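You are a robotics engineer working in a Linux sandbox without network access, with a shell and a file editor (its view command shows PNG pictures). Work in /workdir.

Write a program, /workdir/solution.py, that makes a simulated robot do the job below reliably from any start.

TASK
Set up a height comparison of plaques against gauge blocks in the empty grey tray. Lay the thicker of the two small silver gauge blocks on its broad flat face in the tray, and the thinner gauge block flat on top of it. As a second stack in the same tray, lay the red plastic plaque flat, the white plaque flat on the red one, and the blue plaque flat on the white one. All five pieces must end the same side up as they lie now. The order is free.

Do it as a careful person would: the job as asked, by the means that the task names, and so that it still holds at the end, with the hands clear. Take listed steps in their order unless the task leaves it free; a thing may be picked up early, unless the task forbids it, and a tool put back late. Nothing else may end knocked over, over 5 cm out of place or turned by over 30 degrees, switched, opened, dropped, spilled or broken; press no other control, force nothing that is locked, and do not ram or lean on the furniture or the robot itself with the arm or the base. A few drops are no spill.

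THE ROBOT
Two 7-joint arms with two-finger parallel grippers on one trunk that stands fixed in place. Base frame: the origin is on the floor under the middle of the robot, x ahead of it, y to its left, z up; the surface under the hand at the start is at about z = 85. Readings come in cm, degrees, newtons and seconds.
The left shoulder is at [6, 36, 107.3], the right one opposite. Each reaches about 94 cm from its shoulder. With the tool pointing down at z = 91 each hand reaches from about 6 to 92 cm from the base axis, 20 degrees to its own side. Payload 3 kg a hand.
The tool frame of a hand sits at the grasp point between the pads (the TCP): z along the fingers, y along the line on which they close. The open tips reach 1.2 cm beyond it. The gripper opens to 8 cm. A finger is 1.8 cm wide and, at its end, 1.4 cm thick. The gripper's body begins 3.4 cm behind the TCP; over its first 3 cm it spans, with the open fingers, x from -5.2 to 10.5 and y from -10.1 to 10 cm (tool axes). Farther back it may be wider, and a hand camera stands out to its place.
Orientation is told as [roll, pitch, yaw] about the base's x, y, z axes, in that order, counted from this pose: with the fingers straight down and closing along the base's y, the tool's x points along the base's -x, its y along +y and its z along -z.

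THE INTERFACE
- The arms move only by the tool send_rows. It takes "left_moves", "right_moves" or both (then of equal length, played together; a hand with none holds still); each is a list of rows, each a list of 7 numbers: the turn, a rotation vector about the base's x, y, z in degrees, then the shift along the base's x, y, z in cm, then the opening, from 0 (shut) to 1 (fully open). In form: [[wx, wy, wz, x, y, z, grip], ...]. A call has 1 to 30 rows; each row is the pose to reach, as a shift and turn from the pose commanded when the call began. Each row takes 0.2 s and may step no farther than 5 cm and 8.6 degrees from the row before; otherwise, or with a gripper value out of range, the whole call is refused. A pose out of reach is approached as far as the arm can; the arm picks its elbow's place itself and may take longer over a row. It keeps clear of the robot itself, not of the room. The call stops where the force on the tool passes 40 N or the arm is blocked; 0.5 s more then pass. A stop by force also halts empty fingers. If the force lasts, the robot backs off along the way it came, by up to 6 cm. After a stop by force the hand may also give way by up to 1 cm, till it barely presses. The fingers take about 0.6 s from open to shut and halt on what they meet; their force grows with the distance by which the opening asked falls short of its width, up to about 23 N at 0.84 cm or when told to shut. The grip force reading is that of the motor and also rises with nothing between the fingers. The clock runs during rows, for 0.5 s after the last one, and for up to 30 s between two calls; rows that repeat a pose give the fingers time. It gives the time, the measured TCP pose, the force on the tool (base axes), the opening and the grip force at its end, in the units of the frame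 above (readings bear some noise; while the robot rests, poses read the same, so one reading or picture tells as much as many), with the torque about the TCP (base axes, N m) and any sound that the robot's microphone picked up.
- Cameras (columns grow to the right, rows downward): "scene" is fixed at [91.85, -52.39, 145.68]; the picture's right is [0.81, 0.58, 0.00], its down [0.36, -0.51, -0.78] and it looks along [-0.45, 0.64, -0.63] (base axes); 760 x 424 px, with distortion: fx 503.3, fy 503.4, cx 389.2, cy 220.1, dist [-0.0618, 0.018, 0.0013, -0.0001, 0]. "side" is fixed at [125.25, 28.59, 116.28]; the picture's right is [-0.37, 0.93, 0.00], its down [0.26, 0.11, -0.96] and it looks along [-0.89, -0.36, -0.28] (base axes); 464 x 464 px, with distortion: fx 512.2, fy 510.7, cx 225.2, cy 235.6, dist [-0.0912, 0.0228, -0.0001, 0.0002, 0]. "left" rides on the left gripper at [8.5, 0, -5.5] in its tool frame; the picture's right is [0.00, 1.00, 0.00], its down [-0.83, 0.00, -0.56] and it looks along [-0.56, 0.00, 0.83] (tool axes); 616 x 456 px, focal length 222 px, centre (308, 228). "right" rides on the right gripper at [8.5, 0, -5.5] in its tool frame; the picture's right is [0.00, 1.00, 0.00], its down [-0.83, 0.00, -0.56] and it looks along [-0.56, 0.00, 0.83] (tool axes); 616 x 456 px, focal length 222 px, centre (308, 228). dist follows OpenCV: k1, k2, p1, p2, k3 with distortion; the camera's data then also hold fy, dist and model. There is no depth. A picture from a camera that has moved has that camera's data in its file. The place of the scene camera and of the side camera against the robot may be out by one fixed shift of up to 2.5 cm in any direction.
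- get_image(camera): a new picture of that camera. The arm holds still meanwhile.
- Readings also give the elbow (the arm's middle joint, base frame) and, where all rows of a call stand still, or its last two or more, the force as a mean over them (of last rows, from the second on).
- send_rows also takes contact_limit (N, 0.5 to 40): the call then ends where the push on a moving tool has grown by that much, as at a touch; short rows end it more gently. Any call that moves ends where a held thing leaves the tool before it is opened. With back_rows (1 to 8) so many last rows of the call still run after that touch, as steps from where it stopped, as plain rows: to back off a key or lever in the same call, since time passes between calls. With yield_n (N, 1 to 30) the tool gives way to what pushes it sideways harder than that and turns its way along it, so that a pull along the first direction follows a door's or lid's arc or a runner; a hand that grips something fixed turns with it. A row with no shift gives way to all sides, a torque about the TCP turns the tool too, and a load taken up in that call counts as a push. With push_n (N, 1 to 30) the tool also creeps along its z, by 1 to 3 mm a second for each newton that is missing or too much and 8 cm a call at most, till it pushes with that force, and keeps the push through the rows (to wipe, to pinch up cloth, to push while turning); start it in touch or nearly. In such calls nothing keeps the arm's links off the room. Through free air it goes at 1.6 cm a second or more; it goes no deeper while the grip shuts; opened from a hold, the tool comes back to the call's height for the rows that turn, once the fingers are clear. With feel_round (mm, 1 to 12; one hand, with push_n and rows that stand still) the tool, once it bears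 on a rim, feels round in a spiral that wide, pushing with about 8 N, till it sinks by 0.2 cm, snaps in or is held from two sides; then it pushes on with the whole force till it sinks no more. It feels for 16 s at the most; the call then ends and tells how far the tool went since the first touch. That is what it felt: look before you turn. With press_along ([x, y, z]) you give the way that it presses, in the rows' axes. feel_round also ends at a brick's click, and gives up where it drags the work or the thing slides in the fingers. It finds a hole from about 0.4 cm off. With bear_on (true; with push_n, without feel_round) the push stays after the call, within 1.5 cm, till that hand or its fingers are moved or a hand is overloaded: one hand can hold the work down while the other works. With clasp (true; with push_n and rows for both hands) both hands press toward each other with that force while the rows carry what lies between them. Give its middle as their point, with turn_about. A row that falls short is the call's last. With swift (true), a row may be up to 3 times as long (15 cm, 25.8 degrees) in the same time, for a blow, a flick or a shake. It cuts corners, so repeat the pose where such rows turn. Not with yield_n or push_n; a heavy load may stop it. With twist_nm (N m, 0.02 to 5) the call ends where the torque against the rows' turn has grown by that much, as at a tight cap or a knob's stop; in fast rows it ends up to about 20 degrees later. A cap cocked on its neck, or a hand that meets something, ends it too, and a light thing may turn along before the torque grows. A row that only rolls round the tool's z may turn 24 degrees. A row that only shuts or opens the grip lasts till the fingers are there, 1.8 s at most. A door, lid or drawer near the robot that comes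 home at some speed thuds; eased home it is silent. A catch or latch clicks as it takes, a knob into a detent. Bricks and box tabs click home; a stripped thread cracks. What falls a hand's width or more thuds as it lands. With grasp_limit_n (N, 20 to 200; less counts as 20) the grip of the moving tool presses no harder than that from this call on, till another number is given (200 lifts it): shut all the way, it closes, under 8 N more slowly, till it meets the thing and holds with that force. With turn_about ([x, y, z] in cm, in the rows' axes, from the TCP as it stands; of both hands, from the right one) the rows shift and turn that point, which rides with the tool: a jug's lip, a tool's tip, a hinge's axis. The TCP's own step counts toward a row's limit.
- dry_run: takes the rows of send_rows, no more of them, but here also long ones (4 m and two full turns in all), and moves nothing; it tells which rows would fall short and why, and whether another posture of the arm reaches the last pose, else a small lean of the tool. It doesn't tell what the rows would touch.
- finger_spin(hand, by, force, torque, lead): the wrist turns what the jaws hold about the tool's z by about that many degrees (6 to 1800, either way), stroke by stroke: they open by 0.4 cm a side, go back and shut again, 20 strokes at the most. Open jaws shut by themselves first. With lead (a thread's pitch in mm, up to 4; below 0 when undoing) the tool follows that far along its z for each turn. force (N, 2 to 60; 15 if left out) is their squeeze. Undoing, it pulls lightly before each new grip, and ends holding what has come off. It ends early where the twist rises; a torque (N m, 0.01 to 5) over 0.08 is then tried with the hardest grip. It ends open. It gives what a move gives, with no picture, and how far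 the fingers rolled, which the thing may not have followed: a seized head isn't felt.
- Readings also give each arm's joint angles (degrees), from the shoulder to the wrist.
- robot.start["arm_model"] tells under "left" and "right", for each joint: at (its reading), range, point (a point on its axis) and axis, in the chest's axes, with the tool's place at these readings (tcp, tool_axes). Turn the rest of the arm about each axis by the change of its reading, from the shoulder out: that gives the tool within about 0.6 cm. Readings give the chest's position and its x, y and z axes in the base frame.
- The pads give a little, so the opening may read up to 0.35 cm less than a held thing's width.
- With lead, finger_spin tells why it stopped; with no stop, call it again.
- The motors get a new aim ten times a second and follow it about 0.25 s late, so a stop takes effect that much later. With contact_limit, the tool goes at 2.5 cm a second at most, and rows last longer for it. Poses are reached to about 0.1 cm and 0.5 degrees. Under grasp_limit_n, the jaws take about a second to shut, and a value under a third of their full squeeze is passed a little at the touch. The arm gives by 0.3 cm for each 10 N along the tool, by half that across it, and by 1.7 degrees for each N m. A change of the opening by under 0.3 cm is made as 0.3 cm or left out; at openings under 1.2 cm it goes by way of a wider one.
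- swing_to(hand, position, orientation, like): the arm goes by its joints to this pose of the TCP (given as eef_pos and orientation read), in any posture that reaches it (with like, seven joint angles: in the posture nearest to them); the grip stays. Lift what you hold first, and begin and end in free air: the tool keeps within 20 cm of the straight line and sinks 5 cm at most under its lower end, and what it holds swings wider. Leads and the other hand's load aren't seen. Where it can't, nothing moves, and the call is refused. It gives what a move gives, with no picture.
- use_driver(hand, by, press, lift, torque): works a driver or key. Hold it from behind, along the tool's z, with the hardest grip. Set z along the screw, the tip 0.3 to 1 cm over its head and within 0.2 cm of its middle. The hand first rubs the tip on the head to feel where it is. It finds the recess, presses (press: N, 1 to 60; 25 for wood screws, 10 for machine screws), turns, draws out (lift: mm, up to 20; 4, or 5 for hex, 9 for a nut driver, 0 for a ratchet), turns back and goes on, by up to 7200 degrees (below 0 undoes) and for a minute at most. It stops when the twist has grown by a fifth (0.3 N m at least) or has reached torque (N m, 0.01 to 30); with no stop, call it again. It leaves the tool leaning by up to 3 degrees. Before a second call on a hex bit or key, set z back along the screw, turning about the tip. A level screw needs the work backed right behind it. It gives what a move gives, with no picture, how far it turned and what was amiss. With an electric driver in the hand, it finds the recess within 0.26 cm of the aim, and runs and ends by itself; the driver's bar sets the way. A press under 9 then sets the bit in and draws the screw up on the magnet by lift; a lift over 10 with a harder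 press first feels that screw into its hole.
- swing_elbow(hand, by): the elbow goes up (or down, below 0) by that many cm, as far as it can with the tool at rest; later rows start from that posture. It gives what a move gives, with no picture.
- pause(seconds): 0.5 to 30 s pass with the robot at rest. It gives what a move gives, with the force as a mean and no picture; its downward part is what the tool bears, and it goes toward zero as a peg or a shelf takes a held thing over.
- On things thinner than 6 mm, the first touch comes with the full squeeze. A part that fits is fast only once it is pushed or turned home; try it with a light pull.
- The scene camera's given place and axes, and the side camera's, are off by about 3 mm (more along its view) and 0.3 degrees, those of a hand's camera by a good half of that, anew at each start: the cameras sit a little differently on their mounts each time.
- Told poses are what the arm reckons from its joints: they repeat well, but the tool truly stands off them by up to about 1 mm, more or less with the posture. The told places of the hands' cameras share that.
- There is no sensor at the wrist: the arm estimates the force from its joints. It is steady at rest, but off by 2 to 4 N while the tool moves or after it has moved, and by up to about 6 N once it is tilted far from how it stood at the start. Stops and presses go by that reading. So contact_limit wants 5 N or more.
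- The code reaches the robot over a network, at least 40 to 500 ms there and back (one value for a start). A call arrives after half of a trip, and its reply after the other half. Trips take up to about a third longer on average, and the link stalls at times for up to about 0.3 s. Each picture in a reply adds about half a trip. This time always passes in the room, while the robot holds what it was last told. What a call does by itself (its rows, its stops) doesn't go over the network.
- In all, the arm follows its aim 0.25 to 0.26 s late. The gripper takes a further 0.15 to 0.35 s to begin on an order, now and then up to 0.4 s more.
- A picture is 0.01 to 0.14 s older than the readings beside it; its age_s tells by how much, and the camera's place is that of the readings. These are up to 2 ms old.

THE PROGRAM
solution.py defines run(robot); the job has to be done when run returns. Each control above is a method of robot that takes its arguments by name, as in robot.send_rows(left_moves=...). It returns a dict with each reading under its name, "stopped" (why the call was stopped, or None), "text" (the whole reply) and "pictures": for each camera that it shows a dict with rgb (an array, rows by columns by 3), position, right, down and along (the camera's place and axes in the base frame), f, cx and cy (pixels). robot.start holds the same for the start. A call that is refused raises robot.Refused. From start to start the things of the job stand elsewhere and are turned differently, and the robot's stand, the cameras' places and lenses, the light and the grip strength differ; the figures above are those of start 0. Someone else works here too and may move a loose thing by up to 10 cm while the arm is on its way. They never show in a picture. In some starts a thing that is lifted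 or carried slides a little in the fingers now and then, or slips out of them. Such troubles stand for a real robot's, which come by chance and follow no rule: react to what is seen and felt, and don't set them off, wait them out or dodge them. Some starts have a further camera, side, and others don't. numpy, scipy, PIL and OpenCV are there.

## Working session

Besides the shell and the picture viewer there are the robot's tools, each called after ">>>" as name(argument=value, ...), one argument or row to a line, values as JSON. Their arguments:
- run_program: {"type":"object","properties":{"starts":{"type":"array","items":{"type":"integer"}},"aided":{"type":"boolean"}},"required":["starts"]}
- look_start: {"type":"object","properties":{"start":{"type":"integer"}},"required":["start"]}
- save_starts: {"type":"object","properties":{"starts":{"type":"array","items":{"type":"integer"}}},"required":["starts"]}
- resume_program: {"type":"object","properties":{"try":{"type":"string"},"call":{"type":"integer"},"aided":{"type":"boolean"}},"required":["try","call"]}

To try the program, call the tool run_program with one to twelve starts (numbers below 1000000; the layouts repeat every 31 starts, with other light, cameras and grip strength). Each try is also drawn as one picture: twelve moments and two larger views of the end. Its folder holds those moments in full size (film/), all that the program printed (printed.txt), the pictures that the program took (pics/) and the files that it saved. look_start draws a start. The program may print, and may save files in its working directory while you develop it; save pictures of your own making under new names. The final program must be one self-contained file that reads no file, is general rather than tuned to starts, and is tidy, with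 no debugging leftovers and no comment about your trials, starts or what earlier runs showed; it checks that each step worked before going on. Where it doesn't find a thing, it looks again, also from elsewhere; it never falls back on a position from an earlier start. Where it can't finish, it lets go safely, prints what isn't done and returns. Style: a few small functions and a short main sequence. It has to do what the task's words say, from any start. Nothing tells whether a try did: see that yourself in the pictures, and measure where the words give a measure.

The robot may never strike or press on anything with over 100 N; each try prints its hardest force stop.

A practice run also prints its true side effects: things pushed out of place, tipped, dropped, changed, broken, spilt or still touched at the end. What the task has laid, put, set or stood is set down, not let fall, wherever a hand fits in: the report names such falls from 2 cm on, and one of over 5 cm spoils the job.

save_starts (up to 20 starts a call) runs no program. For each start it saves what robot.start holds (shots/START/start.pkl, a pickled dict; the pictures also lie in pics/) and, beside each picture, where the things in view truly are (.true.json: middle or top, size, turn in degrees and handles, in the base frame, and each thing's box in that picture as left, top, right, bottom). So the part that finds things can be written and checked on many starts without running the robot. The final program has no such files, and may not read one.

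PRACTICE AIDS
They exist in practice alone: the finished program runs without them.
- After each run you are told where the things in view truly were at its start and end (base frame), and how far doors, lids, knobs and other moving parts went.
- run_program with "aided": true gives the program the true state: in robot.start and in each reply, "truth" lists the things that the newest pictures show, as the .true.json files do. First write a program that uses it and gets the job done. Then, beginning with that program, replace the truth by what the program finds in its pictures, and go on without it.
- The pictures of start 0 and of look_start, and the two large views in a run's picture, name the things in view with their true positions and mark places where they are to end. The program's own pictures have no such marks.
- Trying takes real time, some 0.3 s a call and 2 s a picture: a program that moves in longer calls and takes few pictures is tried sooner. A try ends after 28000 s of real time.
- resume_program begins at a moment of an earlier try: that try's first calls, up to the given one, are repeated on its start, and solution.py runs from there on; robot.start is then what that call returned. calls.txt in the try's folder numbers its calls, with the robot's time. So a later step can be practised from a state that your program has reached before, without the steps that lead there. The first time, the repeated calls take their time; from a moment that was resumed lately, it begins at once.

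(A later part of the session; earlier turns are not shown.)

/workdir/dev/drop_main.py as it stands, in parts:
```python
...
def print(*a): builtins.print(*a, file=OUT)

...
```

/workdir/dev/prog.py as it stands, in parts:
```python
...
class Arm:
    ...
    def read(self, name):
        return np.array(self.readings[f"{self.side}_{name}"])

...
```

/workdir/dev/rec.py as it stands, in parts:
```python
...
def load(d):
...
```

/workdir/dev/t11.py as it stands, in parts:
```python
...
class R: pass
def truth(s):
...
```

```bash
cd /workdir/dev; ./brief.sh ../runs/020_start2314; tail -22 ../runs/020_start2314/log.txt; ls ../runs/020_start2314; tail -5 ../runs/020_start2314/calls.txt
```

```text
== ../runs/020_start2314
30.1 red f0 left t180 a2.0 l0 : near s0.72/0.16 low -0.04 w4.4 low -0.05
98.7 white f0 left t180 a1.1 l7 : PICK-FAILED
 149.3 PLAN white 1 None
  51.9   lower -0.04 (1.2,) [-0.7  0.  -0.1] [ 0.   -0.01] stopped in row 16 (left hand): the force
  53.7   shut 4.4 [-0.8 -0.1 -0.1]
  53.7   pick True
  62.5   lower -0.05 () [ 0.1 -0.2  0.5] [0.07 0.04] stopped in row 15 (left hand): the force
  65.1   lay True [ 81.07   3.78  85.9  190.98   0.     0.  ]
  98.7 SURVEY 2 8 missing 
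  98.7     tray [ 83.55  -1.35  87.2  100.9    0.     0.  ] s0.62  [e0.16 a-1 z0.0 t]
  98.7     thin [ 56.49   0.22  85.57 102.34   0.     0.  ] s0.83  [e0.21 a1 z85.5 t0]
  98.7     thick [69.08  8.6  86.09 97.81  0.    0.  ] s0.83  [e0.21 a0 z86.0 t0]
  98.7     blue [76.19 15.97 85.56 95.    0.    0.  ] s0.84  [e0.25 a0 z85.5 t0]
  98.7     white [83.24 16.18 85.57 99.72  0.    0.  ] s0.89  [e0.22 a-1 z85.5 t0]
  98.7     red [80.97  3.64 85.92 11.98  0.    0.  ] s0.75 IN [e0.18 a0 z85.9 t0]
  98.7 PLAN white 0 ('left', Grip(turn=180, ahead=1.05, lean=7), array([ 80.97,   3.64,  86.4 , 191.98,   0.  ,   0.  ]), '')
 117.2   pick FAILED
 149.3 SURVEY 3 8 missing 
 149.3     tray [ 83.52  -1.37  87.2  100.91   0.     0.  ] s0.64  [e0.14 a-1 z0.0 t]
 149.3     thin [ 56.49   0.23  85.59 103.03   0.     0.  ] s0.83  [e0.20 a-0 z85.5 t0]
 149.3     thick [69.07  8.62 86.08 97.83  0.    0.  ] s0.83  [e0.19 a0 z86.0 t0]
 149.3     blue [76.16 16.   85.58 94.93  0.    0.  ] s0.84  [e0.21 a0 z85.5 t0]
 149.3     white [ 92.89  15.26  85.66 101.82  -2.55   0.58] s0.78  [e0.26 a-1 z85.5 t0]
 149.3     red [80.94  3.68 85.96 11.46  0.    0.  ] s0.76 IN [e0.13 a1 z85.9 t0]
 149.3 PLAN white 1 None
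calls.txt
film
film.png
log.pkl
log.txt
pics
printed.txt
solution.py
79 145.4 s get_image
80 147.1 s send_rows
81 147.2 s get_image
82 149.3 s send_rows
83 150.7 s swing_elbow
```

```bash
cd /workdir/dev; ./brief.sh ../runs/020_start2829; grep -n "" ../runs/020_start2829/log.txt | sed -n 38,120p
```

```text
== ../runs/020_start2829
32.8 red f0 left t180 a0.0 l0 : near s0.73/0.35 low -0.10 w4.37 low -0.11
102.2 white f0 left t0 a0.0 l0 : near s0.74/0.32 low -0.09 w4.37 SLIP w0.0 LAY-FAILED
164.3 white f1 left t270 a0.7 l0 : near s0.66/0.07 low -0.12 w6.89 low -0.08
236.3 white f0 left t270 a0.0 l0 : near s0.61/0.50 low 0.10 w6.89 low -0.01
305.5 blue f0 left t0 a0.0 l0 : near s0.36/0.30 low -0.09 w4.37 SLIP w0.0 LAY-FAILED
      ! blue [75.8, 12.5, 87.1, 105.3, -3.0, 9.7] s0.72  [e0.22 a-1 z87.7 t10]
367.0 blue f1 left t180 a-1.1 l0 RELAY: near s0.69/0.03 low 0.50 PICK-FAILED
      ! blue [75.8, 12.5, 87.1, 105.6, -4.5, 7.2] s0.68  [e0.18 a-2 z87.7 t8]
423.7 blue f2 left t180 a-1.1 l0 RELAY: low 0.00 <SLIDE [75.76 12.49] [77.88 10.37] [78.48 9.05 88.02] [-1. 1.4 4.8]>
      ! tray [80.1, 6.2, 87.2, 88.5, 0.0, 0.0] s0.42  [e0.10 a0 z0.0 t]
482.4 blue f3 left t180 a-1.1 l0 : near s0.55/0.25 low 0.10 w4.4 low 0.25
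553.9 thick f0 right t0 a0.5 l0 : near s0.73/0.21 low -0.05 w1.92 low -0.05
      ! tray [80.1, 6.2, 87.2, 88.5, 0.0, 0.0] s0.41  [e0.09 a0 z0.0 t]
619.2 thin f0 right t0 a0.5 l0 : near s0.70/0.06 low -0.05 w1.89 low -0.05
      ! tray [80.1, 6.2, 87.2, 88.5, 0.0, 0.0] s0.42  [e0.08 a1 z0.0 t]
38: 185.0   near s0.66 shift 0.07 [e0.30 a0 z85.5 t0]
39: 189.0   lower -0.12 (1.2,) [ 0.6 -0.4  0.5] [-0.    0.01] stopped in row 15 (left hand): the force
40: 190.8   shut 6.89 [ 0.5 -0.5  0.4]
41: 190.8   pick True
42: 199.2   lower -0.08 () [ 0.8 -1.   0.1] [0.09 0.01] stopped in row 16 (left hand): the force
43: 201.9   lay True [77.91  8.65 86.4  88.49  0.    0.  ]
44: 236.3 SURVEY 4 8 missing 
45: 236.3     tray [80.13  6.23 87.2  88.08  0.    0.  ] s0.47  [e0.13 a1 z0.0 t]
46: 236.3     thin [61.96  3.2  85.25 26.49 -1.53  0.54] s0.74  [e0.12 a-0 z85.5 t0]
47: 236.3     thick [61.52  8.96 85.81 25.48  0.    0.  ] s0.79  [e0.20 a1 z86.0 t0]
48: 236.3     blue [65.27 27.33 85.34  3.49  0.21 -1.75] s0.75  [e0.29 a1 z85.5 t0]
49: 236.3     white [78.38  8.65 85.96 89.3  -1.91 -0.72] s0.72  [e0.28 a-0 z86.4 t0]
50: 236.3     red [77.83  8.64 85.76 88.49  0.    0.  ] covered IN [e0.08 a-0 z85.9 t0]
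51: 236.3 PLAN white 0 ('left', Grip(turn=270, ahead=0.0, lean=0), array([77.83,  8.64, 86.4 , 88.49,  0.  ,  0.  ]), '')
52: 255.2   near s0.61 shift 0.50 [e0.27 a1 z86.4 t0]
53: 260.5   lower 0.10 (-0.1,) [0.4 0.3 0.7] [ 0.02 -0.05] 
54: 262.3   shut 6.89 [ 1.3  0.1 -0.1]
55: 262.3   pick True
56: 267.7   lower -0.01 () [1.  0.3 0.2] [ 0.07 -0.01] stopped in row 13 (left hand): the force
57: 270.4   lay True [77.9   8.63 86.4  88.49  0.    0.  ]
58: 305.5 SURVEY 5 8 missing 
59: 305.5     tray [80.12  6.22 87.2  87.98  0.    0.  ] s0.50  [e0.13 a1 z0.0 t]
60: 305.5     thin [61.95  3.29 85.2  25.24 -0.21  0.77] s0.76  [e0.20 a1 z85.5 t0]
61: 305.5     thick [61.54  8.95 85.8  25.62  0.    0.  ] s0.79  [e0.21 a0 z86.0 t0]
62: 305.5     blue [65.27 27.33 85.33  3.11  0.05 -1.94] s0.74  [e0.29 a1 z85.5 t0]
63: 305.5     white [78.09  8.55 85.93 88.6  -1.46  0.45] s0.75 IN [e0.20 a-1 z85.9 t0]
64: 305.5     red [77.83  8.64 85.76 88.49  0.    0.  ] covered IN [e0.08 a-0 z85.9 t0]
65: 305.5 PLAN blue 0 ('left', Grip(turn=0, ahead=0.0, lean=0), array([ 78.09,   8.55,  86.9 , 268.6 ,   0.  ,   0.  ]), '')
66: 325.0   near s0.36 shift 0.30 [e0.18 a0 z85.5 t0]
67: 329.2   lower -0.09 (1.2,) [-0.2  0.2 -0.5] [ 0.06 -0.04] stopped in row 16 (left hand): the force
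68: 330.9   shut 4.37 [ 0.   0.2 -0.8]
69: 330.9   pick True
70: 335.4   STOP left [76.87, 10.34, 90.77] [0.6, 0.2, -1.2] stopped in row 12 (left hand): the held thing left the tool; the commanded pose is now the measured one
71: 336.2   shut 0.0 [ 0.8  0.  -1.6]
72: 336.2   lay FAILED [ 76.87  10.35  86.9  268.6    0.     0.  ]
73: 367.0 SURVEY 6 8 missing 
74: 367.0     tray [80.19  6.21 87.2  87.84  0.    0.  ] s0.53  [e0.14 a1 z0.0 t]
75: 367.0     thin [61.99  3.23 85.34 25.71  0.    0.  ] s0.79  [e0.15 a0 z85.5 t0]
76: 367.0     thick [61.54  8.94 85.81 25.86  0.    0.  ] s0.80  [e0.20 a0 z86.0 t0]
77: 367.0     blue [ 75.8   12.49  87.1  105.32  -2.98   9.65] s0.72  [e0.22 a-1 z87.7 t10]
78: 367.0     white [78.09  8.54 85.84 88.64  0.    0.  ] s0.45 IN [e0.20 a-1 z85.9 t0]
79: 367.0     red [77.83  8.64 85.76 88.49  0.    0.  ] covered IN [e0.08 a-0 z85.9 t0]
80: 367.0 PLAN blue 1 ('left', Grip(turn=180, ahead=-1.05, lean=0), array([52. ,  2. , 85.5, 90. ,  0. ,  0. ]), 'RELAY')
81: 384.3   near s0.69 shift 0.03 [e0.22 a1 z87.7 t10]
82: 389.6   lower 0.50 (0.4,) [0.6 0.4 0.4] [0.   0.01] stopped in row 6 (left hand): the force 
83: 389.6   pick FAILED
84: 423.7 SURVEY 7 8 missing 
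85: 423.7     tray [80.2   6.21 87.2  87.59  0.    0.  ] s0.50  [e0.15 a1 z0.0 t]
86: 423.7     thin [62.01  3.19 85.27 26.87  0.    0.  ] s0.73  [e0.14 a-1 z85.5 t0]
87: 423.7     thick [61.52  8.94 85.81 25.75  0.    0.  ] s0.79  [e0.19 a0 z86.0 t0]
88: 423.7     blue [ 75.76  12.49  87.12 105.63  -4.53   7.22] s0.68  [e0.18 a-2 z87.7 t8]
89: 423.7     white [78.09  8.55 85.9  87.03  0.    0.  ] s0.52 IN [e0.20 a1 z85.9 t0]
90: 423.7     red [77.83  8.64 85.76 88.49  0.    0.  ] covered IN [e0.08 a-0 z85.9 t0]
91: 423.7 PLAN blue 2 ('left', Grip(turn=180, ahead=-1.05, lean=0), array([52. ,  2. , 85.5, 90. ,  0. ,  0. ]), 'RELAY')
92: 446.4   lower 0.00 () [ 1.4 -0.2  0.5] [ 0.06 -0.08] stopped in row 13 (left hand): the force
93: 449.1   SLIDE [75.76 12.49] [77.88 10.37] [78.48  9.05 88.02] [-1.   1.4  4.8]
94: 482.4 SURVEY 8 8 missing 
95: 482.4     tray [80.07  6.2  87.2  88.53  0.    0.  ] s0.42  [e0.10 a0 z0.0 t]
96: 482.4     thin [61.99  3.2  85.25 26.04  0.    0.  ] s0.74  [e0.13 a-0 z85.5 t0]
97: 482.4     thick [61.53  8.95 85.81 25.56  0.    0.  ] s0.80  [e0.20 a0 z86.0 t0]
98: 482.4     blue [ 77.84  10.58  86.5  101.14   0.     0.  ] s0.73  [e0.24 a1 z86.9 t0]
99: 482.4     white [78.09  8.55 85.9  87.03  0.    0.  ] covered IN [e0.20 a1 z85.9 t0]
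100: 482.4     red [77.83  8.64 85.76 88.49  0.    0.  ] covered IN [e0.15 a-0 z85.9 t0]
101: 482.4 PLAN blue 3 ('left', Grip(turn=180, ahead=-1.05, lean=0), array([ 78.09,   8.55,  86.9 , 267.03,   0.  ,   0.  ]), '')
102: 499.1   near s0.55 shift 0.25 [e0.19 a0 z86.9 t0]
103: 503.6   lower 0.10 (-0.1,) [ 1.  -0.2 -0.4] [-0.    0.04] 
104: 505.1   shut 4.4 [1.4 0.  1.8]
105: 505.1   pick True
106: 516.3   lower 0.25 () [1.  0.1 2.2] [-0.03 -0.05] stopped in row 5 (left hand): the force 
107: 518.9   lay True [ 78.07   8.5   86.9  267.03   0.     0.  ]
108: 553.9 SURVEY 9 8 missing 
109: 553.9     tray [80.12  6.22 87.2  88.21  0.    0.  ] s0.47  [e0.12 a1 z0.0 t]
110: 553.9     thin [61.98  3.23 85.25 27.92 -0.24  0.99] s0.80  [e0.15 a-2 z85.5 t0]
111: 553.9     thick [61.53  8.95 85.8  25.6   0.    0.  ] s0.80  [e0.20 a0 z86.0 t0]
112: 553.9     blue [78.29  8.67 86.47 86.98  0.97  0.5 ] s0.73 IN [e0.20 a0 z86.9 t0]
113: 553.9     white [78.09  8.55 85.9  87.03  0.    0.  ] covered IN [e0.10 a1 z85.9 t0]
114: 553.9     red [77.83  8.64 85.76 88.49  0.    0.  ] covered IN [e0.22 a-0 z85.9 t0]
115: 553.9 PLAN thick 0 ('right', Grip(turn=0, ahead=0.525, lean=0), array([ 76.66,  -0.38,  86.4 , 358.21,   0.  ,   0.  ]), '')
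116: 571.9   near s0.73 shift 0.21 [e0.05 a-0 z86.0 t0]
117: 576.0   lower -0.05 (1.2,) [ 0.5  2.7 -0.2] [ 0.08 -0.06] stopped in row 16 (right hand): the forc
118: 577.2   shut 1.92 [ 0.7  2.5 -0.1]
119: 577.2   pick True
120: 584.5   lower -0.05 () [ 1.9  2.6 -0.6] [ 0.01 -0.01] stopped in row 13 (right hand): the forc
```

View /workdir/runs/020_start2314/film.png

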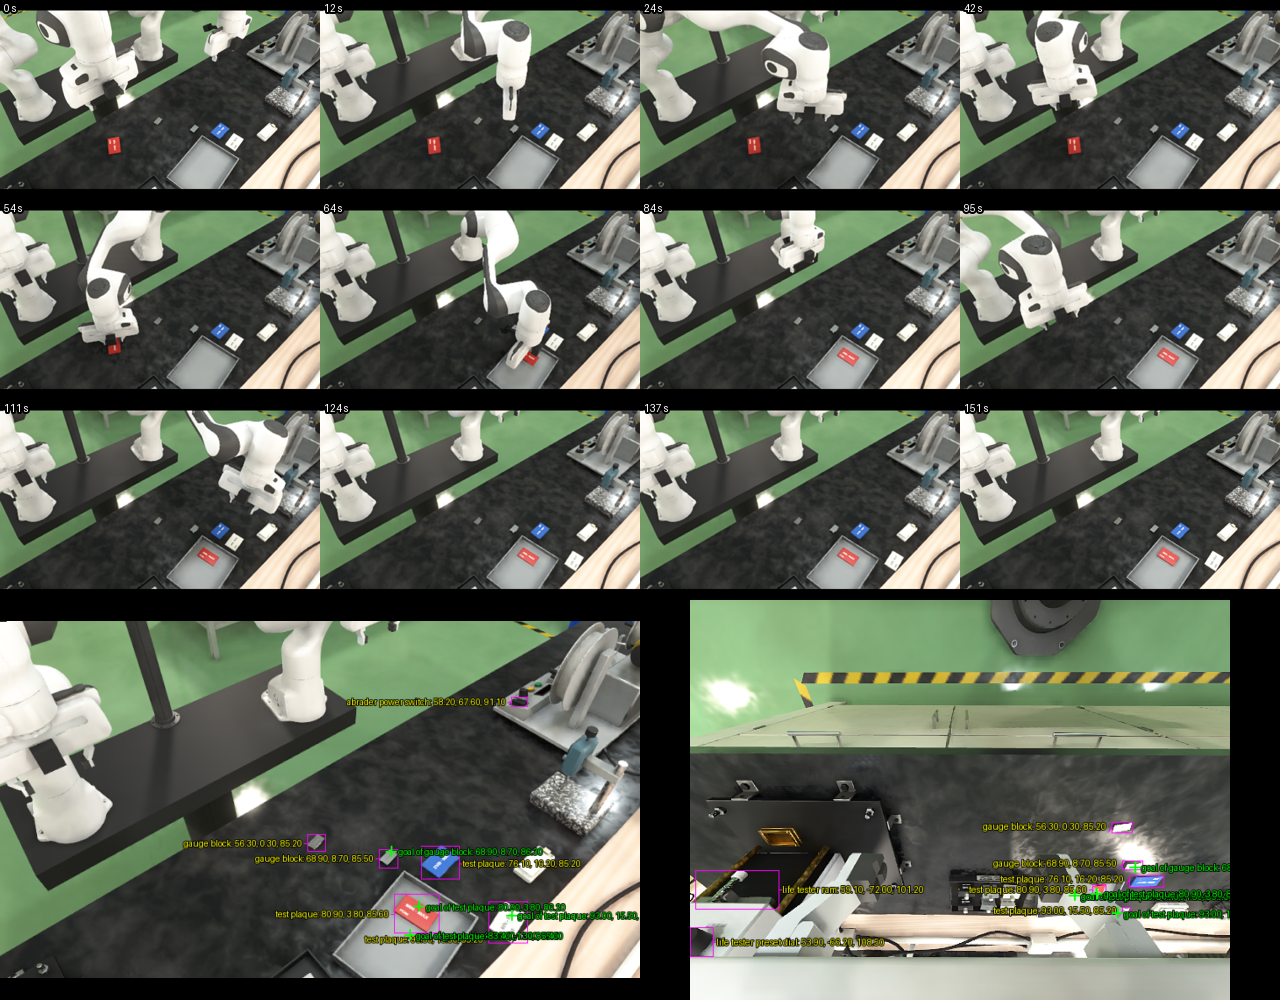

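```bash
cd /workdir/dev; cat rec.py; cat ends.py; python3 - <<'E'
import pickle,json,glob
s=pickle.load(open('../shots/20/start.pkl','rb'))
print(s['arm_model']['left']); print(s['chest position'])
for f in sorted(glob.glob('../shots/20/pics/*scene*.true.json')):
    for t in json.load(open(f))['things']:
        t.pop('box',None); print(t)
E
```

```text
import pickle,glob,json,time,sys
from prog import *
import prog
np.set_printoptions(precision=2,suppress=True,linewidth=200)
def parts(width):
    finger = np.array([[x, width / 2 + y, z] for x in (-1.3, 1.3) for y, z in ((-0.3, 1.6), (1.8, 1.6), (3.1, -2.4), (3.1, -4.0), (-0.3, -4.0))])
    return finger, finger * [1, -1, 1], np.array(list(product((-3, 3), (-11, 11), (-3.6, -7))))
def load(d):
    L=pickle.load(open(d+'/log.pkl','rb'))
    for l in L:
        l['pic']['rgb']=cv2.imdecode(l['pic']['rgb'],1)
        l['things']={k:Box(SIZES[k],v['xy'],v['top'],v['yaw']) for k,v in l['things'].items()}
        l['tilt']={k:0 for k in l['things']}
        for k,t in l.get('raw',{}).items():
            l['tilt'][k]=min(t['tilt'],180-t['tilt']); l['things'][k].top=t['centre'][2]+SIZES[k][2]/2+(0.05 if SIZES[k][2]<1 and not t['tilt'] else 0)
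    return L
def mkview(l):
    R=Rotation.from_euler('xyz',l['ori'],degrees=True).as_matrix()@np.diag([-1,1,-1])
    return View(l['pic'],[p@R.T+l['tcp'] for p in parts(l['width'])])
def surveys(L):
    out={}
    for l in L:
        if l['tag']=='survey': out.setdefault(l['count'],[]).append(l)
    return list(out.values())
def tile(ims,cols,out='/tmp/m.png'):
    while len(ims)%cols: ims.append(ims[0]*0)
    cv2.imwrite(out,np.vstack([np.hstack(ims[i:i+cols]) for i in range(0,len(ims),cols)])[...,::-1])
def label(im,t):
    im=np.ascontiguousarray(im); cv2.putText(im,t,(3,14),0,.5,(255,255,0),1); return im
import sys,pickle,glob,numpy as np
for d in sorted(sum((glob.glob('../runs/'+a+'*') for a in sys.argv[1:]),[])):
    L=pickle.load(open(d+'/log.pkl','rb')); T={}
    for l in L[-8:]:
        for t in l['truth']:
            if t['name'] in('gauge block','test plaque'): T[(t['name'][:5],t['size'][2],round(t['centre'][2],1),round(t['centre'][0]))]=t
    print(d[8:],' '.join('%s%.1f(%.1f,%.1f,%.1f)t%d'%(k[0][0],k[1],*t['centre'],t['tilt']) for k,t in sorted(T.items())))
{'at': [11.21, 4.71, 4.88, 113.19, -0.45, 62.09, 16.3], 'range': [[-164.0, 164.0], [-99.0, 99.0], [-164.0, 164.0], [6.0, 174.0], [-164.0, 164.0], [-33.0, 179.0], [-209.0, 119.0]], 'point': [[6.0, 36.0, 0.0], [6.0, 36.0, 0.0], [8.54, 35.5, 31.49], [16.44, 33.21, 30.82], [52.74, 22.68, 20.15], [52.74, 22.68, 20.15], [61.2, 20.21, 9.46]], 'axis': [[0.0, 0.0, -1.0], [0.1944, 0.9809, 0.0], [-0.0805, 0.0159, -0.9966], [0.2769, 0.9609, -0.007], [-0.8485, 0.2479, 0.4676], [0.2804, 0.9599, 0.0], [-0.0005, 0.0001, 1.0]], 'slides': [False, False, False, False, False, False, False], 'tcp': [61.2, 20.21, -0.54], 'tool_axes': [[-1.0, -0.0003, -0.0005], [-0.0003, 1.0, -0.0001], [0.0005, -0.0001, -1.0]]}
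[0.01, -0.01, 107.29]
{'name': 'gauge block', 'centre': [68.9, 8.7, 85.5], 'size': [3.5, 2.0, 1.0], 'yaw': 98.0, 'tilt': 0, 'foot_top_z': [85.0, 86.0]}
{'name': 'tested sample tray', 'top': [83.4, -1.3, 85.4], 'size': [19.2, 13.2], 'yaw': 101.0}
{'name': 'gauge block', 'centre': [56.3, 0.3, 85.2], 'size': [3.5, 2.0, 0.5], 'yaw': 103.0, 'tilt': 0, 'foot_top_z': [85.0, 85.5]}
{'name': 'test plaque', 'centre': [54.6, -19.9, 85.2], 'size': [7.0, 4.5, 0.5], 'yaw': -28.0, 'tilt': 0, 'foot_top_z': [85.0, 85.5]}
{'name': 'test plaque', 'centre': [83.2, 16.4, 85.2], 'size': [7.0, 4.5, 0.5], 'yaw': 99.0, 'tilt': 0, 'foot_top_z': [85.0, 85.5]}
{'name': 'test plaque', 'centre': [76.1, 16.2, 85.2], 'size': [7.0, 4.5, 0.5], 'yaw': -85.0, 'tilt': 0, 'foot_top_z': [85.0, 85.5]}
{'name': 'white door switch plunger', 'centre': [79.0, -20.9, 88.7], 'handles': [[79.0, -20.9, 89.3]], 'moves': 'slides', 'axis': [0.0, 0.0, -1.0], 'now': -0.0, 'shut_open': [0.0, 0.8]}
{'name': 'thickness gauge zero button', 'centre': [80.1, 48.4, 97.6], 'handles': [[79.7, 48.4, 97.6]], 'moves': 'slides', 'axis': [1.0, 0.0, 0.0], 'now': -0.0, 'shut_open': [0.0, 0.3]}
{'name': 'grey door switch plunger', 'centre': [79.1, -26.6, 88.7], 'handles': [[79.1, -26.6, 89.3]], 'moves': 'slides', 'axis': [0.0, 0.0, -1.0], 'now': -0.0, 'shut_open': [0.0, 0.8]}
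{'name': 'door switch', 'centre': [79.0, -20.9, 86.7], 'size': [4.4, 2.6, 2.7], 'yaw': -95.0, 'tilt': 0, 'foot_top_z': [85.4, 88.1]}
{'name': 'lamp module', 'centre': [89.0, 30.0, 86.1], 'size': [9.0, 4.0, 2.2], 'yaw': -90.0, 'tilt': 0, 'foot_top_z': [85.0, 87.2]}
{'name': 'door switch', 'centre': [79.1, -26.6, 86.7], 'size': [4.4, 2.6, 2.7], 'yaw': -85.0, 'tilt': 0, 'foot_top_z': [85.4, 88.1]}
{'name': 'thickness gauge spindle', 'centre': [82.0, 50.0, 100.7], 'handles': [[82.0, 50.0, 104.8]], 'moves': 'slides', 'axis': [0.0, 0.0, 1.0], 'now': -0.0, 'shut_open': [0.0, 3.5]}
{'name': 'black door switch plunger', 'centre': [78.4, -33.2, 88.7], 'handles': [[78.4, -33.2, 89.3]], 'moves': 'slides', 'axis': [0.0, 0.0, -1.0], 'now': -0.0, 'shut_open': [0.0, 0.8]}
{'name': 'sample tray', 'centre': [83.4, -1.3, 86.1], 'size': [22.0, 16.0, 2.2], 'yaw': 101.0, 'tilt': 0, 'foot_top_z': [85.0, 87.2]}
{'name': 'thickness gauge on button', 'centre': [80.1, 51.6, 97.6], 'handles': [[79.7, 51.6, 97.6]], 'moves': 'slides', 'axis': [1.0, 0.0, 0.0], 'now': -0.0, 'shut_open': [0.0, 0.3]}
```

```bash
cd /workdir/dev; cat > moves.py <<'E'
import glob,re,numpy as np,os
n=0
for d in sorted(glob.glob('../runs/*')):
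    if not os.path.exists(d+'/log.txt'): continue
    txt=open(d+'/log.txt').read()
    if 'SURVEY' not in txt: continue
    n+=1
    last={};cur=None;picked=False
    for l in txt.split('\n'):
        m=re.match(r'\s*([\d.]+)\s+(tray|red|white|blue|thick|thin) \[(.*?)\]',l)
        if 'PLAN' in l: cur=l.split()[2]; picked=False
        if 'shut' in l or 'SLIDE' in l: picked=True
        if m:
            p=np.array(list(map(float,m[3].split())))
            if m[2] in last and np.linalg.norm(p[:2]-last[m[2]][:2])>1.5 and not (picked and cur==m[2]):
                print(d[8:],m[1],m[2],'cur',cur,last[m[2]][[0,1,3]].round(1),p[[0,1,3]].round(1),'d=%.1f'%np.linalg.norm(p[:2]-last[m[2]][:2]))
            last[m[2]]=p
print(n)
E
python3 moves.py; python3 - <<'E'
import pickle
s=pickle.load(open('../shots/20/start.pkl','rb'))
print(s['arm_model']['right']['range'],s['arm_model']['right']['at'],s['right_eef_pos'],s['right_orientation'],s['left_eef_pos'],s['left_orientation'])
E
```

```text
009_start26 160.5 red cur white [69.4 -3.7 97.9] [ 70.7 -12.8  98.3] d=9.2
012_start14 81.8 red cur red [ 43.7 -19.2  11.2] [ 46.2 -13.5  11.6] d=6.2
012_start29 429.2 thick cur thick [50.7 13.3 38.1] [46.5 10.3 37.9] d=5.1
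012_start7 201.9 blue cur blue [62.1 18.2 24. ] [56.3 17.1 24.2] d=5.9
013_start20 1379.3 blue cur blue [54. 10. 90.] [61.4  7.1 87. ] d=8.0
014_start34 212.7 blue cur blue [63.2 13.2 41.6] [55.7 18.7 39.1] d=9.3
014_start34 451.6 blue cur thick [75.8 -4.  93.2] [81.1 -5.3 48.2] d=5.5
014_start34 587.8 white cur blue [75.8 -3.9 93.9] [78.5 -4.6 65.4] d=2.7
014_start34 1068.3 thick cur white [74.2 -1.6  7.6] [75.8 -3.  16.9] d=2.1
014_start34 1645.0 red cur white [75.9 -3.8 93.2] [77.5 -5.1 99.4] d=2.0
014_start48 540.2 thick cur thin [ 77.4 -10.3   9.5] [ 79.2 -12.5  14.6] d=2.8
014_start54 82.2 red cur red [ 50.4 -14.2 134. ] [ 44.2 -14.1 134.2] d=6.2
016_start0 439.7 thick cur thin [ 70.1 -12.  166.8] [ 67.6 -11.6   1.4] d=2.5
016_start0 682.2 thin cur thick [ 71.3 -12.1 166.7] [ 78.4 -12.2 172.6] d=7.1
016_start0 735.1 thin cur thin [ 78.4 -12.2 172.6] [ 80.   -3.  174.5] d=9.4
016_start18 160.4 white cur white [66.9 14.6 50.4] [75.8 11.7 48.4] d=9.4
016_start18 700.2 thick cur thin [ 66.4 -11.6  10.8] [ 55.2   3.9 178.6] d=19.1
016_start27 88.0 red cur red [ 54.  -14.2 166.1] [ 47.4  -9.9 169.3] d=7.8
016_start4 223.6 blue cur blue [64.9 15.3 47.6] [70.4  9.  49.4] d=8.5
016_start8 277.0 thick cur thick [61.4  8.9 25.4] [69.1 10.6 25.9] d=8.0
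016_start8 590.9 thick cur thin [76.   0.  87.9] [73.6  0.6 84.5] d=2.5
016_start8 655.2 thin cur thick [76.  -0.  87.3] [58.2  2.1 91.9] d=17.9
017_start78 283.8 white cur white [ 50.    4.1 178.7] [ 55.4   9.8 178.6] d=7.9
017_start84 373.4 thick cur thick [60.7  3.6 34.1] [54.8 -2.7 35.5] d=8.6
017_start92 246.1 blue cur blue [68.6  6.8 88. ] [68.3 15.9 87.8] d=9.1
019_start815 173.8 red cur red [ 64.8 -11.   86.6] [62.7 -4.9 88.4] d=6.5
020_start2034 167.3 red cur red [ 71.5  -7.2 268.5] [ 76.6 -13.4  86.7] d=8.0
020_start2211 151.9 white cur white [80.4  7.7 43. ] [80.1 14.9 41.2] d=7.2
020_start2314 149.3 white cur white [83.2 16.2 99.7] [ 92.9  15.3 101.8] d=9.7
45
[[-164.0, 164.0], [-99.0, 99.0], [-164.0, 164.0], [6.0, 174.0], [-164.0, 164.0], [-33.0, 179.0], [-209.0, 119.0]] [14.95, -12.57, 6.76, 131.79, 1.62, 60.64, 20.77] [50.09, -18.17, 107.63] [0.0, -0.1, 0.0] [61.2, 20.2, 106.76] [0.0, 0.0, 0.0]
```

```bash
cd /workdir/dev; cat > t20.py <<'E'
from t11 import *
rng=np.random.default_rng(0)
res=[]
for s in range(31):
    r=R(); r.start=pickle.load(open(f'../shots/{s}/start.pkl','rb'))
    arms=[Arm(r,'left'),Arm(r,'right')]
    T,th=truth(s)
    print(s,' '.join('%s(%.0f,%.0f)r%.0f'%(n,*b.xy,min(np.linalg.norm(b.xy-a.shoulder[:2]) for a in arms)) for n,b in T.items()))
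E
python3 t20.py; ls ../shots/20/pics
```

```text
0 thick(55,0)r61 tray(76,-8)r76 thin(53,-10)r54 red(64,-23)r59 white(77,11)r76 blue(66,14)r64
1 thick(55,-4)r59 tray(76,-14)r73 thin(57,-9)r58 red(56,-26)r52 white(71,10)r70 blue(61,5)r63
2 thick(58,7)r59 tray(81,1)r83 thin(52,3)r56 red(60,-6)r62 white(77,28)r72 blue(65,19)r62
3 thick(55,4)r58 tray(78,-4)r79 thin(56,-2)r61 red(56,-14)r55 white(74,20)r70 blue(63,13)r62
4 thick(55,9)r56 tray(76,-4)r77 thin(50,-10)r51 red(50,-18)r48 white(76,10)r75 blue(65,15)r62
5 thick(65,-2)r68 tray(82,-16)r79 thin(64,-11)r64 red(57,-23)r53 white(79,15)r76 blue(67,7)r68
6 thick(54,-1)r60 tray(79,-16)r76 thin(53,-14)r52 red(51,-22)r47 white(78,11)r76 blue(60,4)r63
7 thick(44,9)r47 tray(73,-3)r74 thin(47,-9)r49 red(46,-21)r42 white(72,15)r69 blue(62,18)r59
8 thick(61,9)r62 tray(80,6)r80 thin(62,3)r65 red(50,-11)r51 white(74,29)r68 blue(65,27)r60
9 thick(56,-2)r60 tray(76,-12)r74 thin(49,-7)r52 red(59,-20)r55 white(76,9)r75 blue(65,20)r61
10 thick(57,-2)r62 tray(82,-11)r80 thin(68,-10)r67 red(57,-25)r52 white(80,8)r80 blue(70,14)r68
11 thick(65,-0)r69 tray(80,-10)r79 thin(54,-6)r57 red(58,-18)r55 white(82,9)r81 blue(66,15)r64
12 thick(50,11)r50 tray(72,3)r74 thin(46,-6)r50 red(47,-18)r44 white(72,20)r68 blue(62,23)r57
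13 thick(48,3)r53 tray(73,-9)r72 thin(52,-13)r51 red(54,-22)r50 white(76,9)r75 blue(67,13)r65
14 thick(48,3)r53 tray(68,-10)r67 thin(50,-8)r53 red(44,-19)r42 white(71,7)r71 blue(63,18)r60
15 thick(54,3)r58 tray(79,-6)r79 thin(60,-7)r61 red(50,-9)r51 white(75,10)r74 blue(66,17)r62
16 thick(58,-1)r63 tray(79,-15)r76 thin(59,-15)r57 red(60,-26)r55 white(81,15)r78 blue(68,14)r66
17 thick(59,-6)r61 tray(75,-14)r73 thin(49,-10)r50 red(57,-19)r54 white(74,5)r75 blue(69,16)r66
18 thick(50,12)r50 tray(71,-6)r72 thin(52,-2)r57 red(50,-18)r47 white(67,14)r65 blue(56,15)r54
19 thick(52,-4)r56 tray(76,-9)r75 thin(53,-8)r55 red(51,-17)r49 white(73,8)r72 blue(65,18)r61
20 thick(69,9)r69 tray(83,-1)r85 thin(56,0)r62 red(55,-20)r51 white(83,16)r80 blue(76,16)r73
21 thick(58,-11)r58 tray(77,-13)r75 thin(58,-20)r54 red(62,-33)r56 white(74,13)r72 blue(66,10)r65
22 thick(61,4)r64 tray(81,-12)r79 thin(57,-10)r57 red(65,-27)r60 white(81,11)r79 blue(71,12)r69
23 thick(49,12)r49 tray(73,-1)r75 thin(50,-2)r56 red(50,-14)r50 white(75,24)r70 blue(62,20)r58
24 thick(51,-6)r55 tray(75,-20)r71 thin(53,-14)r52 red(56,-33)r50 white(64,9)r64 blue(59,-2)r63
25 thick(50,2)r55 tray(74,-7)r74 thin(54,-13)r53 red(49,-21)r46 white(68,19)r65 blue(58,16)r56
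26 thick(50,10)r51 tray(73,-9)r72 thin(46,-6)r50 red(55,-22)r51 white(71,15)r69 blue(58,13)r57
27 thick(67,8)r68 tray(82,-0)r84 thin(57,1)r62 red(54,-14)r53 white(80,17)r76 blue(70,23)r65
28 thick(60,-3)r64 tray(77,-15)r74 thin(62,-12)r61 red(56,-26)r51 white(78,6)r78 blue(65,10)r64
29 thick(51,13)r50 tray(76,3)r78 thin(47,-0)r55 red(52,-13)r51 white(73,21)r68 blue(55,26)r50
30 thick(64,-11)r63 tray(82,-18)r78 thin(59,-20)r55 red(62,-28)r57 white(79,5)r79 blue(69,7)r69
000_left.json
000_left.png
000_left.true.json
000_right.json
000_right.png
000_right.true.json
000_scene.json
000_scene.png
000_scene.true.json
000_side.json
000_side.png
000_side.true.json
```

```bash
cd /workdir/dev; grep -E "SURVEY|PLAN|white \[|blue \[|red \[|lay|pick" ../runs/020_start2211/log.txt | cut -c1-150; ./brief.sh ../runs/020_start2726
```

```text
  31.9 SURVEY 1 8 missing 
  31.9     blue [70.2  13.7  85.4  20.03 -0.46  2.77] s0.73  [e0.14 a-1 z85.5 t0]
  31.9     white [80.41  7.68 85.44 42.61  0.    0.  ] s0.89  [e0.18 a0 z85.5 t0]
  31.9     red [ 57.27 -24.73  85.48 118.31   0.66  -0.02] s0.85  [e0.27 a1 z85.5 t0]
  31.9 PLAN red 0 ('right', Grip(turn=0, ahead=0.0, lean=0), array([ 79.12, -12.81,  85.9 ,  89.39,   0.  ,   0.  ]), '')
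  55.6   pick True
  65.8   lay True [ 79.11 -12.74  85.9   89.39   0.     0.  ]
  98.8 SURVEY 2 8 missing 
  98.8     blue [70.18 13.75 85.41 19.2   0.    0.  ] s0.73  [e0.19 a-0 z85.5 t0]
  98.8     white [80.42  7.71 85.46 42.98  0.    0.  ] s0.88  [e0.21 a0 z85.5 t0]
  98.8     red [ 78.95 -12.74  85.74  89.36   0.     0.  ] s0.79 IN [e0.22 a1 z85.9 t0]
  98.8 PLAN white 0 ('left', Grip(turn=0, ahead=1.05, lean=0), array([50. ,  6. , 85.5,  0. ,  0. ,  0. ]), 'RELAY')
 118.5   pick FAILED
 151.9 SURVEY 3 8 missing 
 151.9     blue [70.17 13.75 85.37 19.43  0.    0.  ] s0.71  [e0.20 a-0 z85.5 t0]
 151.9     white [80.11 14.89 85.37 41.17  1.67 -0.59] s0.75  [e0.13 a1 z85.5 t0]
 151.9     red [ 78.9  -12.74  85.77  90.22  -0.66  -0.08] s0.77 IN [e0.25 a-0 z85.9 t0]
 151.9 PLAN white 1 ('left', Grip(turn=0, ahead=-1.05, lean=0), array([50. ,  6. , 85.5,  0. ,  0. ,  0. ]), 'RELAY')
 175.8   pick True
 187.1   lay True [50.03  5.98 85.5   0.    0.    0.  ]
 218.2 SURVEY 4 8 missing 
 218.2     blue [70.18 13.71 85.41 19.93  0.    0.  ] s0.71  [e0.17 a-1 z85.5 t0]
 218.2     white [50.14  6.15 85.43  0.52  0.65  0.32] s0.90  [e0.16 a0 z85.5 t0]
 218.2     red [ 78.95 -12.76  85.74  89.93  -0.61   0.24] s0.77 IN [e0.20 a0 z85.9 t0]
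 218.2 PLAN white 0 ('right', Grip(turn=0, ahead=0.0, lean=0), array([ 78.95, -12.76,  86.4 ,  89.93,   0.  ,   0.  ]), '')
 244.1   pick True
 254.9   lay True [ 78.94 -12.82  86.4   89.93   0.     0.  ]
 288.0 SURVEY 5 8 missing 
 288.0     blue [70.19 13.76 85.39 19.34  0.    0.  ] s0.71  [e0.19 a-0 z85.5 t0]
 288.0     white [ 78.79 -12.63  86.31  89.26   0.38   2.01] s0.74 IN [e0.20 a1 z86.4 t0]
 288.0     red [ 78.95 -12.76  85.74  89.93  -0.61   0.24] covered IN [e0.20 a0 z85.9 t0]
 288.0 PLAN blue 0 ('right', Grip(turn=0, ahead=1.9600000000000002, lean=0), array([ 78.79, -12.63,  86.9 ,  89.26,   0.  ,   0.  ]), '')
 309.7   pick True
 319.8   lay True [ 78.89 -12.62  86.9   89.26   0.     0.  ]
 354.9 SURVEY 6 8 missing {'white'}
 354.9     blue [ 79.16 -12.88  85.99  88.45   0.     0.  ] s0.72  [e0.07 a2 z85.9 t0]
 354.9     white [ 78.79 -12.63  86.31  89.26   0.38   2.01] s0.53  [e0.03 a-1 z86.9 t0]
 354.9     red [ 78.95 -12.76  85.74  89.93  -0.61   0.24] covered IN [e0.20 a0 z85.9 t0]
 390.6 SURVEY 7 16 missing 
 390.6     blue [ 78.68 -12.45  86.75  88.59   0.     0.  ] s0.71 IN [e0.20 a-1 z86.9 t0]
 390.6     white [ 78.79 -12.63  86.31  89.26   0.38   2.01] covered IN [e0.03 a-1 z86.9 t0]
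 390.6     red [ 78.95 -12.76  85.74  89.93  -0.61   0.24] covered IN [e0.20 a0 z85.9 t0]
 390.6 PLAN thick 0 ('right', Grip(turn=0, ahead=0.525, lean=0), array([ 78.42,  -3.85,  86.4 , 359.65,   0.  ,   0.  ]), '')
 416.4   pick True
 427.5   lay True [ 78.42  -3.87  86.4  359.65   0.     0.  ]
 458.4 SURVEY 8 8 missing {'white'}
 458.4     blue [ 79.18 -12.88  85.98  88.45   0.22  -1.23] s0.71  [e0.11 a2 z85.9 t0]
 458.4     white [ 78.79 -12.63  86.31  89.26   0.38   2.01] s0.52  [e0.03 a-1 z86.9 t0]
 458.4     red [ 78.95 -12.76  85.74  89.93  -0.61   0.24] covered IN [e0.15 a0 z85.9 t0]
 490.1 SURVEY 9 16 missing 
 490.1     blue [ 78.8  -12.43  86.81  87.16   0.43   4.69] s0.78 IN [e0.17 a1 z86.9 t0]
 490.1     white [ 78.79 -12.63  86.31  89.26   0.38   2.01] covered IN [e0.03 a-1 z86.9 t0]
 490.1     red [ 78.95 -12.76  85.74  89.93  -0.61   0.24] covered IN [e0.15 a0 z85.9 t0]
 490.1 PLAN thin 0 ('right', Grip(turn=0, ahead=0.525, lean=0), array([ 78.36,  -3.77,  86.9 , 360.53,   0.  ,   0.  ]), '')
 516.0   pick True
 527.2   lay True [ 78.4   -3.8   86.9  360.53   0.     0.  ]
 559.5 SURVEY 10 8 missing {'white'}
 559.5     blue [ 79.17 -12.87  85.98  88.34   0.     0.  ] s0.72  [e0.10 a2 z85.9 t0]
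 559.5     white [ 78.79 -12.63  86.31  89.26   0.38   2.01] s0.53  [e0.03 a-1 z86.9 t0]
 559.5     red [ 78.95 -12.76  85.74  89.93  -0.61   0.24] covered IN [e0.15 a0 z85.9 t0]
 591.7 SURVEY 11 16 missing 
 591.7     blue [ 78.85 -12.42  86.73  86.49  -0.01   4.39] s0.77 IN [e0.19 a2 z86.9 t0]
 591.7     white [ 78.79 -12.63  86.31  89.26   0.38   2.01] covered IN [e0.03 a-1 z86.9 t0]
 591.7     red [ 78.95 -12.76  85.74  89.93  -0.61   0.24] covered IN [e0.15 a0 z85.9 t0]
== ../runs/020_start2726
28.5 red f0 left t180 a0.0 l0 : near s0.73/0.26 low -0.04 w4.41 low -0.03
92.6 white f0 left t0 a0.0 l0 : near s0.74/0.12 low -0.05 w4.41 low -0.04
      ! thin [47.0, -0.4, 85.7, 154.2, 4.3, -10.0] s0.67  [e0.25 a-2 z85.5 t0]
163.1 blue f0 left t0 a0.0 l0 : near s0.73/0.22 low -0.04 w4.41 low -0.07
225.8 thick f0 left t0 a0.0 l0 : near s0.72/0.13 low -0.03 w1.94 low -0.06
287.5 thin f0 left t180 a0.0 l0 : near s0.74/0.45 low -0.05 w1.9 low -0.04
 350.2 SURVEY 6 8 missing {'thin'}
      ! thin [73.5, 6.9, 86.9, 530.3, 0.0, 0.0] s0.41  [e0.02 a-0 z86.9 t0]
 379.3 SURVEY 7 16 missing
```

```bash
cd /workdir/dev; python3 - <<'E'
import cv2,numpy as np,glob
a=cv2.imread('../shots/20/pics/000_side.png'); b=cv2.imread('../shots/20/pics/000_scene.png')
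from rec import *
L=load('../runs/020_start2314')
l=[x for x in L if x['side']=='left'][-4]
c=l['pic']['rgb'][...,::-1]
print(l['tcp'],l['ori'])
H=464
pad=lambda im: np.pad(im,((0,H-im.shape[0]),(0,0),(0,0)))
cv2.imwrite('/tmp/m.png',np.hstack([pad(b),pad(c),a]))
E
```

```text
[ 71.07  19.02 102.97] [ -0.3   0.  -44.9]
```

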